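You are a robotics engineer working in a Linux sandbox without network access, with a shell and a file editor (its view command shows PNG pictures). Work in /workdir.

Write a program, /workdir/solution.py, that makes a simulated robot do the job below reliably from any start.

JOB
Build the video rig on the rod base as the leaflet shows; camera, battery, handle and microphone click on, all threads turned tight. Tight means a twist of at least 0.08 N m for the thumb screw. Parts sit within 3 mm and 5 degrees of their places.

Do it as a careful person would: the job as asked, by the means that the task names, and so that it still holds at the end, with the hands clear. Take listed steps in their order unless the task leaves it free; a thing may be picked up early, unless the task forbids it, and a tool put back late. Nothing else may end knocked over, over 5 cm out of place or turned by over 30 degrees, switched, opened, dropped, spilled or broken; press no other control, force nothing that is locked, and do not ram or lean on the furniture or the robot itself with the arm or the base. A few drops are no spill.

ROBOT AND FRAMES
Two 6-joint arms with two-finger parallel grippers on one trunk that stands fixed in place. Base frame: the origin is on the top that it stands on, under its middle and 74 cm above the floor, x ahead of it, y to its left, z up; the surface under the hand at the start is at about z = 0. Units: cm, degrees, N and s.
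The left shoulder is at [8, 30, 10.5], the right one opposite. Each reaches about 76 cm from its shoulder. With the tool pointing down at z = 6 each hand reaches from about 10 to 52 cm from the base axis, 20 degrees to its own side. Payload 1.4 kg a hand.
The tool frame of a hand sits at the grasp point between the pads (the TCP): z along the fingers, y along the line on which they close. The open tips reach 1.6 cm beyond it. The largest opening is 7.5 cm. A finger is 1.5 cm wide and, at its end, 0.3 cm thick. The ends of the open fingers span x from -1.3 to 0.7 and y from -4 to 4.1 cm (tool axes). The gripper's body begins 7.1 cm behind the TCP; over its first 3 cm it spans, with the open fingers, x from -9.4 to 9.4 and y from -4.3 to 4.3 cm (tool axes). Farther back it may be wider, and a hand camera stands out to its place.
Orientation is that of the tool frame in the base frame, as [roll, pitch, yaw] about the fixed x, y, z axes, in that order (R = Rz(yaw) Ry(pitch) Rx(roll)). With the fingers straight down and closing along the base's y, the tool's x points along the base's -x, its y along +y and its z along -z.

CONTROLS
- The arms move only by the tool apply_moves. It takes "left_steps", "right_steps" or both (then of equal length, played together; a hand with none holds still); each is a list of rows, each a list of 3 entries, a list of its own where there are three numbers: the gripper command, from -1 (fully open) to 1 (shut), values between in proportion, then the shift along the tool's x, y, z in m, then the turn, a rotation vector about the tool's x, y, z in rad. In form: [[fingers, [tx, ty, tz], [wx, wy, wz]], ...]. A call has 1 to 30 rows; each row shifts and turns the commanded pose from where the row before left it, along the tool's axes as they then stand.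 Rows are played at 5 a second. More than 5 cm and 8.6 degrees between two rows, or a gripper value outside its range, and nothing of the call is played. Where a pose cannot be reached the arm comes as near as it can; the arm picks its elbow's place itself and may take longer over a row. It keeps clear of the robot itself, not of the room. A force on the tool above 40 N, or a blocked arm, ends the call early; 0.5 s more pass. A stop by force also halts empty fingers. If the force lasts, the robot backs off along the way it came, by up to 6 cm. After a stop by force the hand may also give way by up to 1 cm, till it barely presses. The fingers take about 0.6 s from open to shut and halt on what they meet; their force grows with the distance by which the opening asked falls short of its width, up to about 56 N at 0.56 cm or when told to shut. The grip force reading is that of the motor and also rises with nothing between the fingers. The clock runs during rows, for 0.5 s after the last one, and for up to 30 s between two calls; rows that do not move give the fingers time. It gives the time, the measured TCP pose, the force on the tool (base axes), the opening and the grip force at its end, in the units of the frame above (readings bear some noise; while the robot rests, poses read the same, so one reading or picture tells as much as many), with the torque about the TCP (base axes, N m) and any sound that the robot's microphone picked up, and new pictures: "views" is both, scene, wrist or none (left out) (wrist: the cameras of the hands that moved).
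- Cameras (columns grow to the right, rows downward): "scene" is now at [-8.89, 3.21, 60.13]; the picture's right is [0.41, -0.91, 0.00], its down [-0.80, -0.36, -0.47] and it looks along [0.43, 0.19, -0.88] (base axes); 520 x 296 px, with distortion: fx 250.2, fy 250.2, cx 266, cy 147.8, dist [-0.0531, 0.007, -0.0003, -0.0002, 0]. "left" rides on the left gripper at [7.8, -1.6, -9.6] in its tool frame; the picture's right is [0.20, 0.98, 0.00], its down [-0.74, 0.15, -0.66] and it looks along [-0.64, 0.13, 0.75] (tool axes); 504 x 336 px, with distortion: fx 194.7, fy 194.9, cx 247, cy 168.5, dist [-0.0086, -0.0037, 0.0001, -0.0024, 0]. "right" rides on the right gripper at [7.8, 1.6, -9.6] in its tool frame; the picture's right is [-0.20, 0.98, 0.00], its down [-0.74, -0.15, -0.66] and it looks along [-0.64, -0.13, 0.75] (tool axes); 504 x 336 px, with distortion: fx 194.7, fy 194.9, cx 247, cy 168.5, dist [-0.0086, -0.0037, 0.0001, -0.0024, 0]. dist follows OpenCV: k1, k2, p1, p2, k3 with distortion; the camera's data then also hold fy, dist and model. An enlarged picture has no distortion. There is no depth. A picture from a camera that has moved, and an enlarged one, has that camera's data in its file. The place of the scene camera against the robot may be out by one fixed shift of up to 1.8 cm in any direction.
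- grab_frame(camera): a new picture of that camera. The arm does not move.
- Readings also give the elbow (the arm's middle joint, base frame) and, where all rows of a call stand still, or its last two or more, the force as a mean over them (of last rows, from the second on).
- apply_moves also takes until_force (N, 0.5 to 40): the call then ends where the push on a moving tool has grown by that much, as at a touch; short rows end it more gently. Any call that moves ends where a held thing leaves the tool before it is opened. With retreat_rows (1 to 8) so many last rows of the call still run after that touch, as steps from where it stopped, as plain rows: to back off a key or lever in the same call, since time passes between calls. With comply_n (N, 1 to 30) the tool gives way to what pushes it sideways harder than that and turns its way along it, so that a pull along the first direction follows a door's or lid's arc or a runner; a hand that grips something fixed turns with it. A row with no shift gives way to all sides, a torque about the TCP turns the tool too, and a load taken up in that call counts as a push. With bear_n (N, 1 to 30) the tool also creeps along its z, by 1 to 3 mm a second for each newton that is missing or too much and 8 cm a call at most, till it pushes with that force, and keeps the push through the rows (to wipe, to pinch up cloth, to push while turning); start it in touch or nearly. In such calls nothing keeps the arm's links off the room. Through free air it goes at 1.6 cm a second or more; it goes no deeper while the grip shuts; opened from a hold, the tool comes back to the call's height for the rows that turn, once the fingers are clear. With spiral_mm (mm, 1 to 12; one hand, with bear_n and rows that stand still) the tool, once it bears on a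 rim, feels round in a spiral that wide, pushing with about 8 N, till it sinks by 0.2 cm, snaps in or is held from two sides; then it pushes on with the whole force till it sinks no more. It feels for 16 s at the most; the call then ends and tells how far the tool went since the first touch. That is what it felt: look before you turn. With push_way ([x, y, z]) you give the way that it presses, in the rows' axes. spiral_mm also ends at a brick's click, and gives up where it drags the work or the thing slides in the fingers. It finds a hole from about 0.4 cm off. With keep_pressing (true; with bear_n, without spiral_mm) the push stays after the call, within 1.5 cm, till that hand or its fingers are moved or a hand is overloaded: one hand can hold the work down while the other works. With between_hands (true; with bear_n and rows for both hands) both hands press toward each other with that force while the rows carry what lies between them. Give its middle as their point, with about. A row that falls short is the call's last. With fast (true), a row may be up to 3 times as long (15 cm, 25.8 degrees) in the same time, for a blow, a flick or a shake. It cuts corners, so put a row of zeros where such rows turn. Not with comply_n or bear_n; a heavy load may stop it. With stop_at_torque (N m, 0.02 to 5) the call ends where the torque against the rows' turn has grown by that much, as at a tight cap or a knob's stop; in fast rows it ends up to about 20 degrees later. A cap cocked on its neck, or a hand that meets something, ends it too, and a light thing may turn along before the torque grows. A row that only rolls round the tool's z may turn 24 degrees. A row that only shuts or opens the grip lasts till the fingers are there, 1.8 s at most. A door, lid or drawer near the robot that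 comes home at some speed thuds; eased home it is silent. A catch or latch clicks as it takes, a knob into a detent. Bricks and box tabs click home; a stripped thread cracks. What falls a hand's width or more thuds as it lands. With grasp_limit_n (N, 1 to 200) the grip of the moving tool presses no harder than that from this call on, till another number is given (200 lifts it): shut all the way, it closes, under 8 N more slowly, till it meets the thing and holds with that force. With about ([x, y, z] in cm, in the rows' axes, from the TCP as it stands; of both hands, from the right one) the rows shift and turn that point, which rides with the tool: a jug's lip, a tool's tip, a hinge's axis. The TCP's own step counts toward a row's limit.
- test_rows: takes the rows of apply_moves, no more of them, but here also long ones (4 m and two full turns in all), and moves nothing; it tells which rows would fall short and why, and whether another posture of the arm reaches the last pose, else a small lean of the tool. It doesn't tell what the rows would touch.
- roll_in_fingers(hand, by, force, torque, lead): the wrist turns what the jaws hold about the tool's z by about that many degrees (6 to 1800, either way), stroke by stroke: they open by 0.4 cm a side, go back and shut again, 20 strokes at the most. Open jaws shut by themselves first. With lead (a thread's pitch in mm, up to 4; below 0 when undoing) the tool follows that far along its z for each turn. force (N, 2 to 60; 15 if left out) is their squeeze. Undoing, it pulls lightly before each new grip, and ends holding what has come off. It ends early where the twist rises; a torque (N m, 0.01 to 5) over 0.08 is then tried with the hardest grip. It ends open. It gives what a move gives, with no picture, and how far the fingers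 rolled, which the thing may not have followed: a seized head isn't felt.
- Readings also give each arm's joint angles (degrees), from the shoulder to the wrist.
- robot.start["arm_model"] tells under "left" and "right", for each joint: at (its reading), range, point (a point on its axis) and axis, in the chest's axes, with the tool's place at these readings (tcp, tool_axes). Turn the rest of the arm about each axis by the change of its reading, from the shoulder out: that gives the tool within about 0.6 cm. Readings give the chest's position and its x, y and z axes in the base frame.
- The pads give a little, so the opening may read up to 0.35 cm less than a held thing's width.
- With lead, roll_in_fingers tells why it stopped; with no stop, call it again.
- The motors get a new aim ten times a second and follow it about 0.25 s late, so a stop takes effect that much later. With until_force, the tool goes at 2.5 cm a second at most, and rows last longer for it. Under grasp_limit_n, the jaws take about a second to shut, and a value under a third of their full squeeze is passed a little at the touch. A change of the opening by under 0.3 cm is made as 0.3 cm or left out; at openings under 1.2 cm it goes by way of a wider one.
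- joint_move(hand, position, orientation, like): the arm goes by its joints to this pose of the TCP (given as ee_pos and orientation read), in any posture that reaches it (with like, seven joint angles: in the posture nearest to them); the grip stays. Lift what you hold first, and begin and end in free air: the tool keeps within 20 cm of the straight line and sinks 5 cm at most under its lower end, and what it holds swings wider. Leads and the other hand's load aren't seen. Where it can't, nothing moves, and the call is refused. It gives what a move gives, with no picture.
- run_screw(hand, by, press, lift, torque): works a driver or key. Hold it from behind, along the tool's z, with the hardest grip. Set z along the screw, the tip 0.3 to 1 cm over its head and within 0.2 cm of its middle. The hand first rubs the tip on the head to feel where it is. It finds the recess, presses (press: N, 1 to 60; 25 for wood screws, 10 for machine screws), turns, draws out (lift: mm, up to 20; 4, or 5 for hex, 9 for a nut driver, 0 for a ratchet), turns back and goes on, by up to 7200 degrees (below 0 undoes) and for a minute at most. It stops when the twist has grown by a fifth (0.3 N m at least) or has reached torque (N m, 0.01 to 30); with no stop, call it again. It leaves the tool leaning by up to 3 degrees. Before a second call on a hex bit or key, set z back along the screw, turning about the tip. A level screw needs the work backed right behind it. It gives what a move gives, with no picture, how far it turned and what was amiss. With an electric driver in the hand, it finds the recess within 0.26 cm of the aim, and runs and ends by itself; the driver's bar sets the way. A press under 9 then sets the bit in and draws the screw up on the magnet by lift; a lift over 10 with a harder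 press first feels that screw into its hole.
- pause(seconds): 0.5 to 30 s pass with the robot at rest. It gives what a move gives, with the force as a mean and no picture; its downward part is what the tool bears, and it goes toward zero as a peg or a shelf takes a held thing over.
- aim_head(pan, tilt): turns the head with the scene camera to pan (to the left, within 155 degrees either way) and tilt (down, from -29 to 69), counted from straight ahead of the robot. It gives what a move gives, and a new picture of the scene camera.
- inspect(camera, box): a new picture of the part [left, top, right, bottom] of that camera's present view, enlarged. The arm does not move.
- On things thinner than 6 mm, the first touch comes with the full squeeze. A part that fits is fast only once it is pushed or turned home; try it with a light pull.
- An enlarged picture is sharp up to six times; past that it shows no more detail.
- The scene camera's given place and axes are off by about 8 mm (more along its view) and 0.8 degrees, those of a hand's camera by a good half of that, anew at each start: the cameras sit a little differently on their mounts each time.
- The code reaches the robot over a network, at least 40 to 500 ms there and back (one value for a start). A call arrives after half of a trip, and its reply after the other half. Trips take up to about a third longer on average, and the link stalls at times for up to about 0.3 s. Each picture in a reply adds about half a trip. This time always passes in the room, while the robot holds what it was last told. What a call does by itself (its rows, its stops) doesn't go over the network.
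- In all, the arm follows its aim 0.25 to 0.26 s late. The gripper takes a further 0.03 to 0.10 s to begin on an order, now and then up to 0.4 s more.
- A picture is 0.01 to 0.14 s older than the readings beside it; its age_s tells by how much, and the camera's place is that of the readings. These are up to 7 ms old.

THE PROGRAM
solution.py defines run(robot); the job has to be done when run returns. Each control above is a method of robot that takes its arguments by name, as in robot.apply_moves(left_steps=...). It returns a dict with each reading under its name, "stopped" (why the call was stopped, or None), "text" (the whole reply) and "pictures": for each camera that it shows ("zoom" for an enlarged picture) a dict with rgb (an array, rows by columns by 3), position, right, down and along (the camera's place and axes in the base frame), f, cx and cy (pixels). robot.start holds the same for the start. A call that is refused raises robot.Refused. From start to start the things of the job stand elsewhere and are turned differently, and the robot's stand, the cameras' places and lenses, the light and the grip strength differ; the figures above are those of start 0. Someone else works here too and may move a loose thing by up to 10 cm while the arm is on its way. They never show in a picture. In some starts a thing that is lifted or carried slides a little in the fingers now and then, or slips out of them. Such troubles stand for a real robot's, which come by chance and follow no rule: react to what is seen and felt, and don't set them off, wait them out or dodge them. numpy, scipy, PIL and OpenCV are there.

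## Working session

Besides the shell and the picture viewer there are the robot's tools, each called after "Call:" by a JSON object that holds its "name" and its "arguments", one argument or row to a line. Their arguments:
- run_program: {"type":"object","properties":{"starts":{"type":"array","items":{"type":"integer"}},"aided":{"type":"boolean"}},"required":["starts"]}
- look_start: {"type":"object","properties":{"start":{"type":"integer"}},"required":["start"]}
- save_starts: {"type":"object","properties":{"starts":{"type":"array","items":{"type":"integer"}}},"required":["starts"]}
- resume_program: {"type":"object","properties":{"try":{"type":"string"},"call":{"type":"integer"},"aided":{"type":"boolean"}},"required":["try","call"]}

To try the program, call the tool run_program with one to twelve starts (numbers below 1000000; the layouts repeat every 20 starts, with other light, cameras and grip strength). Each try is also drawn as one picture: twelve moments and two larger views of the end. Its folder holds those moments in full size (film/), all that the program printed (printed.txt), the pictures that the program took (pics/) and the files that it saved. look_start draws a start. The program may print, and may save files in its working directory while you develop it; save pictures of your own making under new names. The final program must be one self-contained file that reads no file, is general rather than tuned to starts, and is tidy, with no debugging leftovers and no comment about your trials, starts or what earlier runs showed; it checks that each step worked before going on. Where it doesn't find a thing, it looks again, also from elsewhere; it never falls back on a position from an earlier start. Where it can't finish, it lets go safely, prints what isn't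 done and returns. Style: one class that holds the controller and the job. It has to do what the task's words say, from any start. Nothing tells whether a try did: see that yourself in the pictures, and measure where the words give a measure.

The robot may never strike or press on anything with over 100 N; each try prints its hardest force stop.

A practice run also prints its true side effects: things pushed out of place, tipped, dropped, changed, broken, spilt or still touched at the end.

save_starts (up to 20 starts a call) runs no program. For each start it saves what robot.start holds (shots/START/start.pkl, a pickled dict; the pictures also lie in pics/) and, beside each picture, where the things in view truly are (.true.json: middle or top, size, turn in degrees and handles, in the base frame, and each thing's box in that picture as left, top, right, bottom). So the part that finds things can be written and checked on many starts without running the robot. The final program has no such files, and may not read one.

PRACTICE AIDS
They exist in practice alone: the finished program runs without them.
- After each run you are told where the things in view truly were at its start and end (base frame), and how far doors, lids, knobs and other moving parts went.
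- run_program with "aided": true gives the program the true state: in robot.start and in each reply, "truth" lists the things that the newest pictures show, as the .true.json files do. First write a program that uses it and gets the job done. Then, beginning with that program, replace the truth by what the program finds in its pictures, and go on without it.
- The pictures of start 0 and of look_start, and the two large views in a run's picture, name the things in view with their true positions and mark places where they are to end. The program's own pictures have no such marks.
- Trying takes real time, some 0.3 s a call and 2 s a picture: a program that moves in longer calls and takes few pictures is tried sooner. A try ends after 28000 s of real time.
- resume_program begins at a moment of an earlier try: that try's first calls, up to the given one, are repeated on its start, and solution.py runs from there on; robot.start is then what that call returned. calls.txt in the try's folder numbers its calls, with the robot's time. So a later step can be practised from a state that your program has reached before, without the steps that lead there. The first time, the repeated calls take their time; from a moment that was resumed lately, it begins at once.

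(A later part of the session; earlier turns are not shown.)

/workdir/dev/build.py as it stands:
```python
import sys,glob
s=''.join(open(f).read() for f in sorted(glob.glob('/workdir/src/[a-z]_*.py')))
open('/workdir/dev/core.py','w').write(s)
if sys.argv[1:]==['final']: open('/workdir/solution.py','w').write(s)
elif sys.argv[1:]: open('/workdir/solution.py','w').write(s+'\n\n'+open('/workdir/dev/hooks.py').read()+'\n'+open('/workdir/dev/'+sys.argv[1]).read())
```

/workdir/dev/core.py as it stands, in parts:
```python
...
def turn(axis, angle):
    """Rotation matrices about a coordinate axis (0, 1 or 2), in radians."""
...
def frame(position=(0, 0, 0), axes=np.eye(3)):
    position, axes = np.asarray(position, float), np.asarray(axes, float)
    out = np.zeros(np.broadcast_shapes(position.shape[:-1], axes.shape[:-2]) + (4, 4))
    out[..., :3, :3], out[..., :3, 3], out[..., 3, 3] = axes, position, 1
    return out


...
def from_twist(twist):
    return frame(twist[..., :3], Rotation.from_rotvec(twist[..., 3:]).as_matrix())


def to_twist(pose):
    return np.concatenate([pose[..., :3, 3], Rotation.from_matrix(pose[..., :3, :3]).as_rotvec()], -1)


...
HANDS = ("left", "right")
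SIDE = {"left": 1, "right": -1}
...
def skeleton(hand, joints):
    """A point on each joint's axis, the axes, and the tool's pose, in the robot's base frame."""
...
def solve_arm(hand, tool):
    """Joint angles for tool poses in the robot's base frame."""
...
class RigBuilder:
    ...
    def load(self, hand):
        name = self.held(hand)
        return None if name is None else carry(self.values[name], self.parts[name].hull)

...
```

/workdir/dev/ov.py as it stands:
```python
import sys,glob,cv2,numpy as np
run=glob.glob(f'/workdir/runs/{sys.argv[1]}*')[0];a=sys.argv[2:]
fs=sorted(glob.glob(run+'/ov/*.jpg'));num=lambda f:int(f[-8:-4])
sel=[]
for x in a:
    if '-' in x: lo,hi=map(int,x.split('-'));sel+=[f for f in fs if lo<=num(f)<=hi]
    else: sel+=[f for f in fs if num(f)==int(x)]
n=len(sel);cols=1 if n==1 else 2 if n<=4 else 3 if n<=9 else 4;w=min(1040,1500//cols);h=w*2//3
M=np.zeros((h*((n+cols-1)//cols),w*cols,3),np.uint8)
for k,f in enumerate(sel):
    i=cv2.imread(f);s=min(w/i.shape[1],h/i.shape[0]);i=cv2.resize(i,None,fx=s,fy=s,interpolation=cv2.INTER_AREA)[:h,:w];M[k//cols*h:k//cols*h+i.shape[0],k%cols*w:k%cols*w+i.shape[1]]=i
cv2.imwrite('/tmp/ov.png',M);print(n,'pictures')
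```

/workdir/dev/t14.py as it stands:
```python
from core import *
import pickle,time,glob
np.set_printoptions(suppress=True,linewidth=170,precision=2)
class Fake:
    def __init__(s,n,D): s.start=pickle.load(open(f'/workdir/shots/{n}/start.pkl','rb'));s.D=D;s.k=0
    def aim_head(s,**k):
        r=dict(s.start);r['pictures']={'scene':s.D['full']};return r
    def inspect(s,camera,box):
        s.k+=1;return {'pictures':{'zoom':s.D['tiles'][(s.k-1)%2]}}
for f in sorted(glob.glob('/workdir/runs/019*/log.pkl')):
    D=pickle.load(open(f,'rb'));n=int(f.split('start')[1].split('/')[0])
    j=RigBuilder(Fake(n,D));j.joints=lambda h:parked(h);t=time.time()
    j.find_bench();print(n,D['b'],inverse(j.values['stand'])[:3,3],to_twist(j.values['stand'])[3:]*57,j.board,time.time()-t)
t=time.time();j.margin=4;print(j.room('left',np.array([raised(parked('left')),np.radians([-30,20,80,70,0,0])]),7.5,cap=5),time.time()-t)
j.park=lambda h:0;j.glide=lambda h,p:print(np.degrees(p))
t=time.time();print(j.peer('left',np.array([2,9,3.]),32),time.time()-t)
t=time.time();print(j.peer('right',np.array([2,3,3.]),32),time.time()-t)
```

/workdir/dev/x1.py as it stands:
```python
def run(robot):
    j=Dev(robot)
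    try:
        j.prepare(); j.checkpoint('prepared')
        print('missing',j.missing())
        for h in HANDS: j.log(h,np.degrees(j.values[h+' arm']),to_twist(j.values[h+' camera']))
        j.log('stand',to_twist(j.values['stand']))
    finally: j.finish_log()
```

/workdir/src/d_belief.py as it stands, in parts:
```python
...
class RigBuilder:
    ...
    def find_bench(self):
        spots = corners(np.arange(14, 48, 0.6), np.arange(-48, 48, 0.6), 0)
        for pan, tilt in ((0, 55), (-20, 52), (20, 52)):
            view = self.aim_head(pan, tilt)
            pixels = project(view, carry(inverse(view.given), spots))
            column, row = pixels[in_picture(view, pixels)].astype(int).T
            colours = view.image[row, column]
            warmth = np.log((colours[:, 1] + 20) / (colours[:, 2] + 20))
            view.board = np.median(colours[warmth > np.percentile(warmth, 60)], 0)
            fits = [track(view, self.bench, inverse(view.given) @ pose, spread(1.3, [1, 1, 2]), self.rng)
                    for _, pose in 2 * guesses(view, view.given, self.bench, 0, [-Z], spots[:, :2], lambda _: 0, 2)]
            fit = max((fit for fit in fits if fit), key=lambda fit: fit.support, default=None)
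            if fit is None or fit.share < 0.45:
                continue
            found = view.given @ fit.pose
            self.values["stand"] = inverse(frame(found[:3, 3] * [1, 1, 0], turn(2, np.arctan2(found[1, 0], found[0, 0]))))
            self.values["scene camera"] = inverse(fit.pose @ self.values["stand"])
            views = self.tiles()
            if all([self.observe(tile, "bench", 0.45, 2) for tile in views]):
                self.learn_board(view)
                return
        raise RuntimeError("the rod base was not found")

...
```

```bash
cd /workdir; sed -i 's/spots\[:, :2\], lambda _: 0, 2)/spots[:, :2], lambda at: 0 * at[:, 0], 2)/' src/d_belief.py; python3 dev/build.py x1.py; cd dev; python3 t14.py
```

```text
1 [30.  7.  0.] [30.41  7.77 -0.  ] [-0.02 -0.01 -0.88] {'scene': array([181., 157., 121.], dtype=float32)} 2.1241815090179443
3 [30. -8.  0.] [29.97 -8.25 -0.02] [ 0.11 -0.09 -0.07] {'scene': array([165., 139., 102.], dtype=float32)} 2.2005865573883057
4 [30.  2.  0.] [31.09  3.06 -0.04] [ 0.03 -0.08  0.02] {'scene': array([192., 171., 139.], dtype=float32)} 1.8263440132141113
5 [30. 12.  0.] [29.96 11.47  0.  ] [0.   0.01 0.14] {'scene': array([165., 140., 102.], dtype=float32)} 1.4404551982879639
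6 [30. -8.  0.] [29.67 -7.68 -0.02] [ 0.02 -0.06 -0.12] {'scene': array([195., 169., 132.], dtype=float32)} 1.383528709411621
8 [30. -8.  0.] [29.58 -7.4  -0.03] [-0.02 -0.09 -0.84] {'scene': array([145., 120.,  89.], dtype=float32)} 1.6254425048828125
9 [30. -8.  0.] [30.96 -6.97  0.04] [-0.01  0.09  0.36] {'scene': array([191., 165., 122.], dtype=float32)} 1.5315868854522705
[5. 5.] 0.0018036365509033203
[[120.    25.    65.    55.     0.     0.  ]
 [-12.96   1.91  95.92  73.82  37.49 -67.21]]
[-0.23  0.03  1.67  1.29  0.65 -1.17] 0.0781397819519043
[[-120.     25.     65.     55.      0.      0.  ]
 [   9.38    0.96   97.19   75.69  -37.87   63.62]]
[ 0.16  0.02  1.7   1.32 -0.66  1.11] 0.07518935203552246
```

Call:
{"name": "run_program", "arguments": {
  "starts": [3],
  "aided": true
}}

```text
start 3: the program ran to its end; ended at 227 s after 56 calls; force stops 0; side effects: none; picture: runs/022_start3/film.png
truly, at the start (base frame, cm): rig rod middle [21.8, 20.7, 1.5], turned 101.0 degrees; rig rod middle [47.3, 27.5, 1.5], turned 5.0 degrees; lens support middle [31.9, 8.6, 2.8], turned 10.0 degrees; matte box hood middle [23.4, 38.4, 6.1], turned -102.0 degrees; orange filter slide middle [43.0, 12.8, 5.8], turned -90.0 degrees; green filter slide middle [43.0, 7.2, 5.8], turned -90.0 degrees; thumb screw middle [46.4, 19.4, 1.8], turned -55.0 degrees; thumb screw middle [51.1, -5.5, 1.3], turned -3.0 degrees; box camera middle [21.6, -31.7, 3.6], turned 103.0 degrees; block battery middle [43.8, -32.0, 2.8], turned -136.0 degrees; top handle middle [45.5, -40.9, 2.1], turned -160.0 degrees; rig microphone middle [41.9, -18.4, 2.2], turned 28.0 degrees; blue lead middle [42.0, 46.0, 0.3]; white lead middle [42.0, -48.0, 0.3]; red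 lead middle [42.0, 50.0, 0.3]; green lead middle [42.0, -51.5, 0.3]
truly, at the end (base frame, cm): rig rod middle [21.8, 20.7, 1.5], turned 101.0 degrees; rig rod middle [47.3, 27.5, 1.5], turned 5.0 degrees; lens support middle [31.9, 8.6, 2.8], turned 10.0 degrees; matte box hood middle [23.4, 38.4, 6.1], turned -102.0 degrees; orange filter slide middle [43.0, 12.8, 5.8], turned -90.0 degrees; green filter slide middle [43.0, 7.2, 5.8], turned -90.0 degrees; thumb screw middle [46.4, 19.4, 1.8], turned -55.0 degrees; thumb screw middle [51.1, -5.5, 1.3], turned -3.0 degrees; box camera middle [21.6, -31.7, 3.6], turned 103.0 degrees; block battery middle [43.8, -32.0, 2.8], turned -136.0 degrees; top handle middle [45.5, -40.9, 2.1], turned -160.0 degrees; rig microphone middle [41.9, -18.4, 2.2], turned 28.0 degrees; rod base middle [30.0, -8.0, 2.8], turned -90.0 degrees; video rig work board middle [35.5, -1.5, 1.5], turned -90.0 degrees; video rig leaflet middle [64.7, -1.6, 13.3], turned -89.0 degrees
missing ['microphone']
```

```bash
cd /workdir; cat runs/022_start3/log.txt; python3 dev/ov.py 022 12-30
```

```text
[1 8s 5r]   play left 30 {} lag [ 0.28  0.06  0.04 -0.52  0.15 -0.04] F [0.0, -3.1, -3.4] w 7.52 None ["left joints allow a turn about the tool's z of: [120.0, -120.0]"]
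[2 12s 7r]   play left 17 {} lag [-0.06  0.99 -1.29  0.34 -0.02 -0.07] F [-1.6, 0.9, 1.4] w 7.52 None ["left joints allow a turn about the tool's z of: [120.0, -120.0]"]
[3 19s 10r]   play right 30 {} lag [-0.26  0.2  -0.71  0.49 -0.18  0.02] F [-0.1, -3.1, 3.0] w 7.52 None ["right joints allow a turn about the tool's z of: [120.0, -120.0]"]
[4 23s 12r]   play right 17 {} lag [ 0.06  0.71 -0.53 -0.29  0.1   0.16] F [1.3, 2.1, -1.3] w 7.52 None ["right joints allow a turn about the tool's z of: [120.0, -120.0]"]
[7 25s 17r]   see scene:bench share 0.94 n 374 surprise 0.2 moved 0.13cm 0.4deg off 0.0px
[7 25s 17r]   see scene:bench share 0.94 n 384 surprise 0.1 moved 0.02cm 0.1deg off 0.0px
[10 25s 21r]   see scene:green filter share 0.89 n 246 surprise 0.2 moved 0.13cm 1.4deg off 0.0px
[10 25s 21r] identify green filter [13.  15.2  9.2] True [12.15 15.12  1.08 -0.01  0.1   0.  ]
[11 25s 27r]   see scene:orange filter share 0.88 n 226 surprise 0.1 moved 0.07cm 1.0deg off 0.0px
[11 25s 27r] identify orange filter [13.  20.8  9.2] True [12.85 20.79  0.75 -0.01  0.06 -0.  ]
[12 25s 39r]   see scene:camera share 0.92 n 400 surprise 0.0 moved 0.02cm 0.0deg off 0.0px
[12 25s 39r] identify camera [ -7.6 -26.4   3.6] True [-12.43 -20.67   3.65  -2.1   -0.25  -2.09]
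[13 25s 53r]   see scene:hood share 1.00 n 400 surprise 1.5 moved 0.23cm 0.1deg off 0.0px
[13 25s 53r] identify hood [-6.8  45.2   7.02] True [-7.37 43.2   1.1  -0.01  0.01 -0.21]
[14 25s 58r]   see scene:battery share 1.01 n 112 surprise 0.8 moved 0.15cm 0.4deg off 0.0px
[14 25s 58r] identify battery [ 14.  -24.    2.8] True [ 15.04 -26.74   3.02  -1.56  -0.37   0.35]
[15 25s 63r]   see scene:handle share 0.95 n 242 surprise 0.9 moved 0.17cm 0.1deg off 0.0px
[15 25s 63r] identify handle [ 15.2 -31.6   2.1] True [ 16.39 -35.22   2.01  -1.48   1.05   1.45]
[16 25s 69r]   see scene:lens support share 1.04 n 203 surprise 0.0 moved 0.02cm 0.3deg off 0.0px
[16 25s 69r] identify lens support [ 2.  16.8  2.1] True [ 1.97 16.66  0.73  0.   -0.01  1.75]
[17 25s 79r] identify microphone [-21.2   39.6    3.07] False 
[18 25s 81r] identify microphone [-20.4  -23.6    3.07] False 
[19 25s 83r] identify microphone [-20.    40.4    1.34] False 
[20 25s 96r] identify rod 1 [25.2  -7.6   0.75] False 
[21 25s 98r]   see scene:rod 1 share 0.70 n 141 surprise 3.0 moved 0.08cm 10.7deg off 0.0px
[21 25s 98r] identify rod 1 [26.    3.2   0.75] True [26.76  3.27  0.94  0.04 -0.   -3.11]
[22 25s 110r] identify rod 2 [25.2  -7.6   0.75] False 
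[23 25s 112r]   see scene:rod 2 share 0.96 n 151 surprise 0.0 moved 0.03cm 0.6deg off 0.0px
[23 25s 112r] identify rod 2 [17.2  35.6   1.55] True [17.18 35.5   1.5  -0.05 -0.05 -1.49]
[24 25s 115r]   see scene:thumb screw 1 share 0.89 n 92 surprise 0.0 moved 0.03cm 0.7deg off 0.0px
[24 25s 115r] identify thumb screw 1 [21.2   2.8   1.88] True [21.37  2.49  1.   -0.15  1.83  0.11]
[25 25s 118r]   see scene:thumb screw 2 share 0.80 n 71 surprise 0.1 moved 0.03cm 1.3deg off 0.0px
[25 25s 118r] identify thumb screw 2 [ 11.6  -10.     1.88] True [ 12.   -10.71   1.83  -1.9    1.22   1.19]
[25 25s 118r]   route left 2 nodes 0.1s to [-73.   3.  89.  78. -28. 109.]
[26 109s 122r]   play left 30 {} lag [-0.01 -0.31  0.01  0.24 -0.01  0.29] F [-1.6, -2.5, -2.7] w 7.52 None ["left joints allow a turn about the tool's z of: [70.0, -170.0]"]
[27 116s 125r]   play left 30 {} lag [-0.04 -0.5   0.31 -0.01 -0.01  0.54] F [-0.5, -3.5, 2.0] w 7.52 None ["left joints allow a turn about the tool's z of: [10.0, -240.0]"]
[28 118s 126r]   play left 5 {} lag [-0.19 -0.38  0.14  0.12 -0.19  0.31] F [-0.3, 0.7, -0.7] w 7.52 None ["left joints allow a turn about the tool's z of: [0.0, -240.0]"]
[29 118s 128r]   see left:bench share 0.86 n 389 surprise 2.3 moved 0.83cm 3.4deg off 0.1px
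[29 118s 128r]   see left:left share 1.04 n 137 surprise 1.7 moved 0.41cm 0.3deg off 0.0px
[29 118s 128r]   route left 2 nodes 0.1s to [-33.  25.  74.  79.  30. -94.]
[30 127s 132r]   play left 30 {} lag [ 0.04  0.16 -0.38  0.22  0.05 -0.48] F [-3.1, 2.6, -1.8] w 7.52 None ["left joints allow a turn about the tool's z of: [130.0, -110.0]"]
[31 132s 135r]   play left 25 {} lag [ 0.13 -0.22  0.36 -0.37  0.41 -0.38] F [-1.8, 0.0, -0.1] w 7.52 None ["left joints allow a turn about the tool's z of: [90.0, -20.0]"]
[32 132s 136r]   see left:bench share 0.86 n 365 surprise 1.0 moved 0.46cm 0.3deg off 0.0px
[32 132s 136r]   see left:left share 1.03 n 137 surprise 0.2 moved 0.01cm 0.1deg off 0.0px
[32 132s 136r]   route left 2 nodes 0.1s to [  -9.  -14.  140.   24.   43. -107.]
[33 137s 138r]   play left 11 {} lag [ 0.   -0.43  0.37 -0.77  0.41 -0.61] F [0.5, -0.1, 0.5] w 7.52 None ["left joints allow a turn about the tool's z of: [240.0, 0.0]"]
[34 137s 139r]   see left:bench share 0.92 n 353 surprise 0.9 moved 0.16cm 0.2deg off 0.0px
[34 137s 139r]   see left:left share 0.92 n 137 surprise 0.1 moved 0.01cm 0.0deg off 0.1px
[34 137s 139r]   route left 3 nodes 0.2s to [-76.  30.  66.  78. -24.  15.]
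[35 144s 143r]   play left 30 {} lag [ 0.07  0.41 -0.49  0.3   0.1   0.26] F [-1.1, 2.6, -0.8] w 7.52 None ["left joints allow a turn about the tool's z of: [150.0, -90.0]"]
[36 148s 145r]   play left 15 {} lag [-0.18  0.18 -0.51  0.52 -0.06  0.13] F [-0.3, 2.7, -0.9] w 7.52 None ["left joints allow a turn about the tool's z of: [100.0, -140.0]"]
[37 148s 145r]   see left:bench share 0.94 n 359 surprise 2.5 moved 0.18cm 0.4deg off 0.0px
[37 148s 146r]   see left:left share 0.98 n 136 surprise 0.8 moved 0.02cm 0.0deg off 0.1px
[37 148s 146r]   route left 2 nodes 0.1s to [-76. -17. 133.  37. -27. 102.]
[38 154s 148r]   play left 19 {} lag [ 0.11 -0.33  0.24  0.04 -0.06 -0.02] F [-0.8, -3.7, 0.4] w 7.52 None ["left joints allow a turn about the tool's z of: [10.0, -230.0]"]
[39 154s 149r]   see left:bench share 0.94 n 365 surprise 0.9 moved 0.10cm 0.1deg off 0.0px
[39 154s 149r]   see left:left share 1.01 n 137 surprise 0.1 moved 0.00cm 0.0deg off 0.0px
[39 154s 149r]   route left 2 nodes 0.1s to [120.  25.  65.  55.   0.   0.]
[40 162s 153r]   play left 30 {} lag [-0.01  0.54 -0.74  0.51 -0.14 -0.57] F [-3.4, -2.0, -2.4] w 7.52 None ["left joints allow a turn about the tool's z of: [60.0, -180.0]"]
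[41 168s 156r]   play left 30 {} lag [ 0.24  0.2  -0.31  0.04  0.12 -0.26] F [2.6, -5.1, -2.9] w 7.52 None ["left joints allow a turn about the tool's z of: [120.0, -120.0]"]
[42 169s 157r]   play left 1 {} lag [ 0.15  0.06 -0.19 -0.13 -0.14 -0.21] F [2.7, -5.6, -3.2] w 7.52 None ["left joints allow a turn about the tool's z of: [120.0, -120.0]"]
[42 169s 157r]   route right 2 nodes 0.1s to [ 17.  -0.  93.  79. -29. 109.]
[43 176s 161r]   play right 30 {} lag [-0.06 -0.5   1.07 -0.33 -0.5  -0.14] F [1.1, -1.4, 1.5] w 7.52 None ["right joints allow a turn about the tool's z of: [40.0, -200.0]"]
[44 182s 164r]   play right 21 {} lag [-0.07 -0.26  0.81  0.04 -0.41 -0.28] F [1.3, -0.2, 0.3] w 7.52 None ["right joints allow a turn about the tool's z of: [0.0, -240.0]"]
[45 182s 165r]   see right:bench share 0.88 n 361 surprise 0.9 moved 1.03cm 1.2deg off 0.0px
[45 182s 165r]   see right:right share 1.02 n 136 surprise 0.9 moved 0.26cm 0.2deg off 0.0px
[45 182s 165r]   route right 2 nodes 0.1s to [ 73.  -7. 110.  75.  29. -93.]
[46 190s 169r]   play right 30 {} lag [ 0.24 -0.76  1.13 -0.46  0.25 -0.58] F [2.6, 1.8, 2.0] w 7.52 None ["right joints allow a turn about the tool's z of: [120.0, -130.0]"]
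[47 196s 173r]   play right 28 {} lag [ 0.2  -0.43  1.03 -0.41  0.33 -0.35] F [1.2, 0.1, 0.6] w 7.52 None ["right joints allow a turn about the tool's z of: [230.0, -20.0]"]
[48 196s 174r]   see right:bench share 0.91 n 384 surprise 1.7 moved 0.40cm 0.1deg off 0.0px
[48 196s 174r]   see right:right share 1.02 n 136 surprise 0.1 moved 0.01cm 0.0deg off 0.0px
[48 196s 174r]   route right 2 nodes 0.1s to [ 21.  22.  81.  74. -29.  40.]
[49 204s 178r]   play right 30 {} lag [-0.17 -0.2   0.81 -0.69  0.05  0.17] F [-3.9, -1.8, -2.4] w 7.52 None ["right joints allow a turn about the tool's z of: [110.0, -130.0]"]
[50 208s 180r]   play right 13 {} lag [-0.36 -0.18  0.84 -0.58 -0.32 -0.1 ] F [-1.6, 0.1, -0.5] w 7.52 None ["right joints allow a turn about the tool's z of: [80.0, -160.0]"]
[51 208s 181r]   see right:bench share 0.95 n 383 surprise 1.0 moved 0.06cm 0.2deg off 0.1px
[51 208s 181r]   see right:right share 1.01 n 136 surprise 0.2 moved 0.00cm 0.0deg off 0.1px
[51 208s 182r]   route right 2 nodes 0.1s to [ -5. -30. 136.  57. -35.  82.]
[52 212s 184r]   play right 15 {} lag [-0.75 -0.18  0.45  0.05 -0.22 -0.39] F [0.7, -1.8, 1.3] w 7.52 None ["right joints allow a turn about the tool's z of: [30.0, -220.0]"]
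[53 212s 185r]   see right:bench share 0.91 n 361 surprise 0.5 moved 0.08cm 0.1deg off 0.0px
[53 212s 185r]   see right:right share 1.01 n 136 surprise 0.1 moved 0.00cm 0.0deg off 0.0px
[53 212s 185r]   route right 3 nodes 0.1s to [ 74.  16.  92.  79.  28. -74.]
[54 220s 189r]   play right 30 {} lag [-0.03 -0.24  0.72 -0.35  0.32 -0.59] F [-1.1, -1.3, -0.6] w 7.52 None ["right joints allow a turn about the tool's z of: [130.0, -120.0]"]
[55 226s 193r]   play right 26 {} lag [ 0.44 -0.13  0.89 -0.37  0.38 -0.13] F [-0.4, -2.1, -0.6] w 7.52 None ["right joints allow a turn about the tool's z of: [200.0, -40.0]"]
[56 226s 194r]   see right:bench share 0.93 n 381 surprise 2.0 moved 0.11cm 0.3deg off 0.1px
[56 226s 194r]   see right:right share 1.03 n 136 surprise 0.1 moved 0.00cm 0.0deg off 0.0px
[56 226s 194r] CHECKPOINT prepared
[56 226s 194r] left [ 0.53  0.06  0.09  2.24 -0.14  1.76] [  7.76  -1.56 -10.02  -0.6   -0.49   1.3 ]
[56 226s 194r] right [ 0.63  0.31 -0.5   0.98 -0.49  0.27] [  7.77   1.81 -10.02  -0.51  -0.64   1.69]
[56 226s 194r] stand [-29.14   7.9   -0.23   0.    -0.01  -0.01]
[56 226s 194r] END pics 31
15 pictures
```

View /tmp/ov.png

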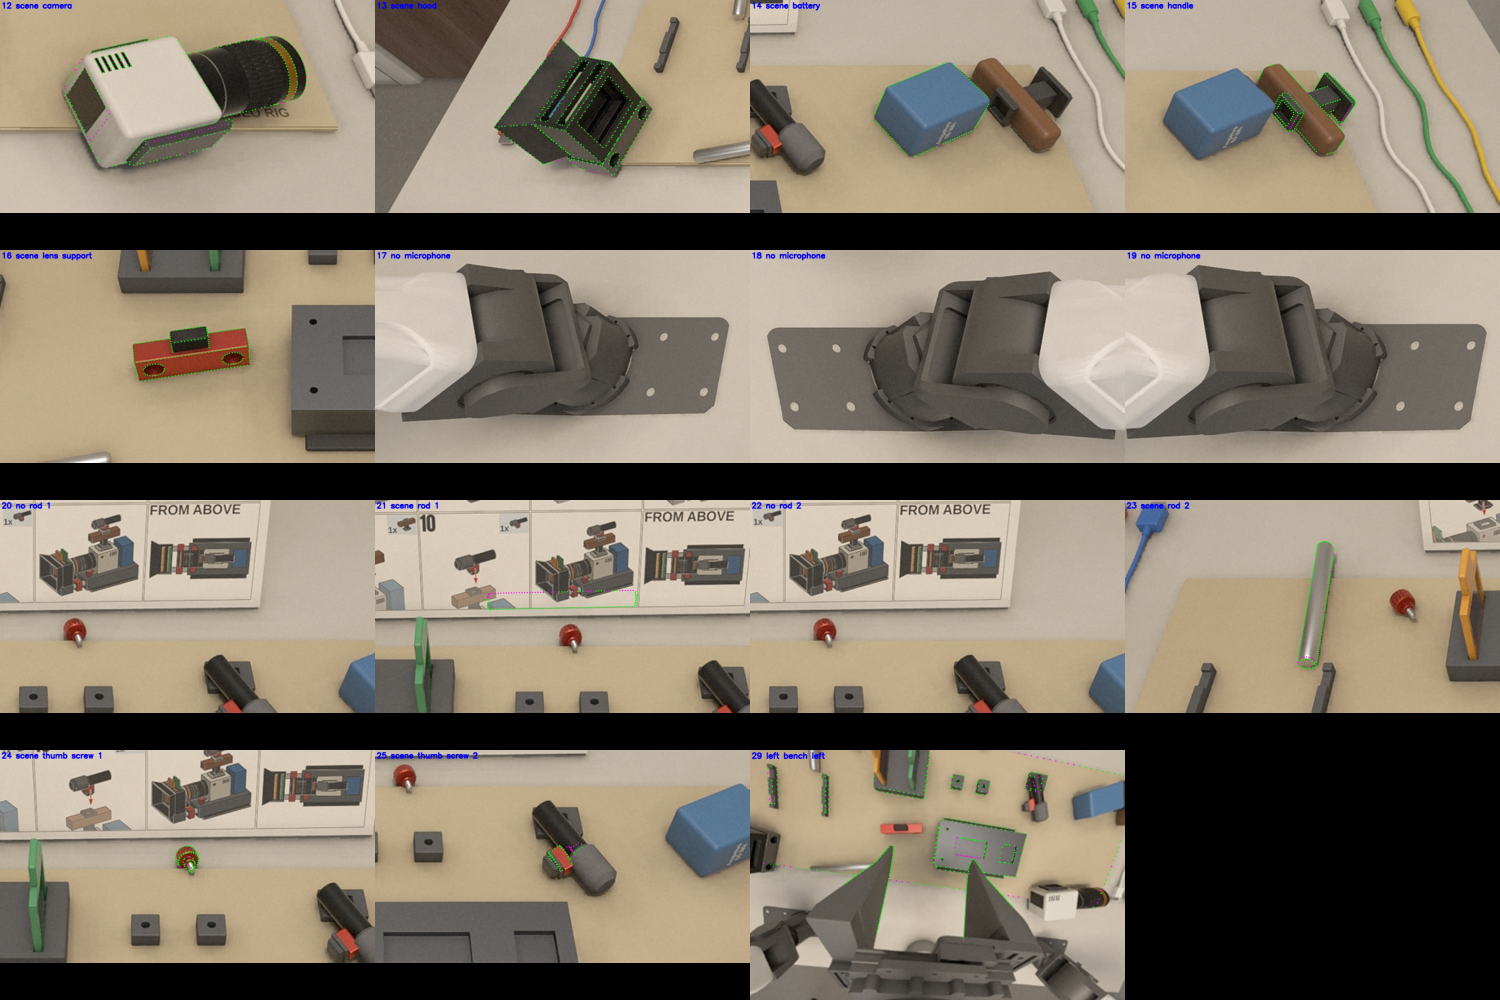

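```bash
cd /workdir/dev; cat > t15.py <<'E'
from core import *
import pickle,sys,glob
from scipy.optimize import least_squares
np.set_printoptions(suppress=True,linewidth=170,precision=2)
L=pickle.load(open(glob.glob(f'/workdir/runs/{sys.argv[1]}*/calls.pkl')[0],'rb'))
print(L[0][3]['text'])
for h in HANDS:
    A=np.eye(4);D=[]
    for n,name,k,r in L:
        if h+'_steps' not in k: continue
        for g,t,w in k[h+'_steps']: A=A@from_twist(np.r_[100*np.array(t),w])
        T=frame(r[h+'_ee_pos'],Rotation.from_euler('xyz',r[h+'_orientation'],degrees=True).as_matrix());q=solve_arm(h,T)
        P,W,_=skeleton(h,q);tau=np.cross(W,T[:3,3]-P)@r[h+'_contact_force']/100+W@r[h+'_wrist_torque']
        D.append((A,q,tau))
    As,Q,TAU=map(np.array,zip(*D));T0=frame([40,30*SIDE[h],12],turn(1,np.pi))
    def res(x): return (np.degrees(solve_arm(h,T0@from_twist(x[:6])@As)-Q)-x[6:]*TAU).ravel()
    s=least_squares(res,np.zeros(12));print(h,to_twist(T0@from_twist(s.x[:6]))[:3],np.degrees(s.x[3:6]),s.x[6:],res(s.x).reshape(-1,6).std(0))
    for a,b in zip(np.degrees(solve_arm(h,T0@from_twist(s.x[:6])@As)-Q),TAU): print(a,b)
E
python3 t15.py 022
```

```text
t: 7.7
left_ee_pos: [10.11, 69.6, 25.32]
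left_orientation: [179.6, 36.4, -96.1]
left_contact_force: [0.0, -3.1, -3.4]
left_wrist_torque: [0.08, 0.01, -0.01]
left_grip_width: 7.52
left_grip_force: 0.1
left_joint angles: [-84.0, 9.3, 0.0, 69.4, 65.0, 90.3, -0.1]
left_elbow: [6.69, 36.18, 36.59]
right_ee_pos: [39.73, -29.59, 12.2]
right_orientation: [179.7, -1.3, -179.9]
right_contact_force: [-0.8, -0.2, -0.4]
right_wrist_torque: [0.0, -0.02, -0.01]
right_grip_width: 7.52
right_grip_force: 0.1
right_joint angles: [0.5, 25.9, 0.0, 73.6, 81.8, 89.7, 0.4]
right_elbow: [19.5, -29.89, 34.22]
left joints allow a turn about the tool's z of: [120.0, -120.0]
chest position: [0.01, -0.0, 10.49]
chest axes: [[1.0, 0.0, 0.0], [0.0, 1.0, 0.0], [0.0, 0.0, 1.0]]
head pan, tilt: [3.3, 59.4]
left [39.78 29.7  11.87] [0.03 0.74 0.03] [-0.09 -0.03 -0.13  0.02 -0.28  0.42] [0.13 0.36 0.46 0.35 0.17 0.35]
[ 0.23 -0.03  0.07 -0.57  0.16 -0.04] [-0.14  0.75  1.41  0.96  0.05  0.  ]
[-0.09  0.84 -1.23  0.24  0.02 -0.14] [ 0.46 -0.46 -0.69 -0.45 -0.16  0.02]
[-0.15 -0.29 -0.07  0.24 -0.2   0.24] [-0.24  0.69  1.21  0.7   0.27 -0.22]
[-0.02 -0.32  0.44 -0.1  -0.05  0.6 ] [-0.88 -0.22 -1.01 -0.68  0.02  0.14]
[-0.14 -0.26  0.34 -0.03 -0.24  0.41] [ 0.11  0.14  0.33  0.2   0.06 -0.06]
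[ 0.02  0.35 -0.36  0.16 -0.07 -0.41] [-0.34  0.34  1.23  0.93  0.05  0.03]
[ 0.13 -0.02  0.36 -0.42  0.26 -0.37] [-0.59 -0.09  0.26  0.27  0.1   0.1 ]
[ 0.   -0.2   0.33 -0.76  0.24 -0.41] [ 0.07 -0.09 -0.25 -0.09  0.01 -0.04]
[ 0.06  0.55 -0.39  0.18 -0.04  0.32] [ 0.3   0.13  0.81  0.68 -0.09  0.06]
[-0.18  0.3  -0.31  0.38 -0.09  0.17] [ 0.38  0.18  0.67  0.55  0.01 -0.07]
[ 0.13 -0.19  0.4  -0.14 -0.05  0.09] [-0.87  0.04 -0.85 -0.58  0.37  0.16]
[-0.15  0.58 -0.82  0.51 -0.34 -0.55] [ 0.01  0.65  1.64  1.06  0.05 -0.16]
[ 0.21 -0.06 -0.11 -0.08  0.18 -0.36] [ 0.12  0.86  1.92  1.57 -0.01  0.01]
[ 0.08 -0.14 -0.11 -0.19 -0.05 -0.29] [ 0.18  0.9   2.03  1.64 -0.04  0.05]
right [ 39.72 -29.59  12.14] [-0.15  1.43 -0.02] [-0.38  0.57 -0.11 -0.25  0.54 -0.33] [0.15 0.17 0.3  0.17 0.24 0.32]
[-0.2  -0.09 -0.54  0.44  0.02  0.04] [-0.14 -0.64 -1.31 -0.94  0.07 -0.06]
[-0.09  0.43 -0.39 -0.35  0.11  0.09] [ 0.04  0.44  0.89  0.73 -0.01 -0.01]
[ 0.29 -0.46  0.69 -0.09 -0.32  0.24] [-0.35 -0.31 -0.69 -0.43  0.06  0.06]
[ 0.2   0.09  0.13  0.2  -0.35  0.13] [-0.3   0.06 -0.25 -0.24  0.08  0.04]
[ 0.27 -0.2   0.26 -0.05  0.22 -0.47] [-0.15 -0.25 -1.09 -0.68  0.15 -0.02]
[ 0.    0.08  0.21 -0.14  0.27 -0.47] [-0.22 -0.09 -0.23 -0.08  0.19 -0.03]
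[-0.07  0.24 -0.12 -0.28  0.01  0.36] [ 0.44  0.61  1.52  0.96  0.08 -0.08]
[-0.2   0.24 -0.03 -0.21 -0.3   0.15] [ 0.34  0.14  0.45  0.34 -0.05  0.03]
[-0.08 -0.12  0.12 -0.12  0.    0.48] [-0.41 -0.18 -0.55 -0.21  0.07  0.03]
[ 0.1   0.26 -0.07  0.01  0.3  -0.37] [-0.16  0.08  0.52  0.39  0.09  0.01]
[ 0.27  0.35 -0.15  0.13  0.35 -0.25] [-0.38  0.07  0.57  0.38 -0.07  0.16]
```

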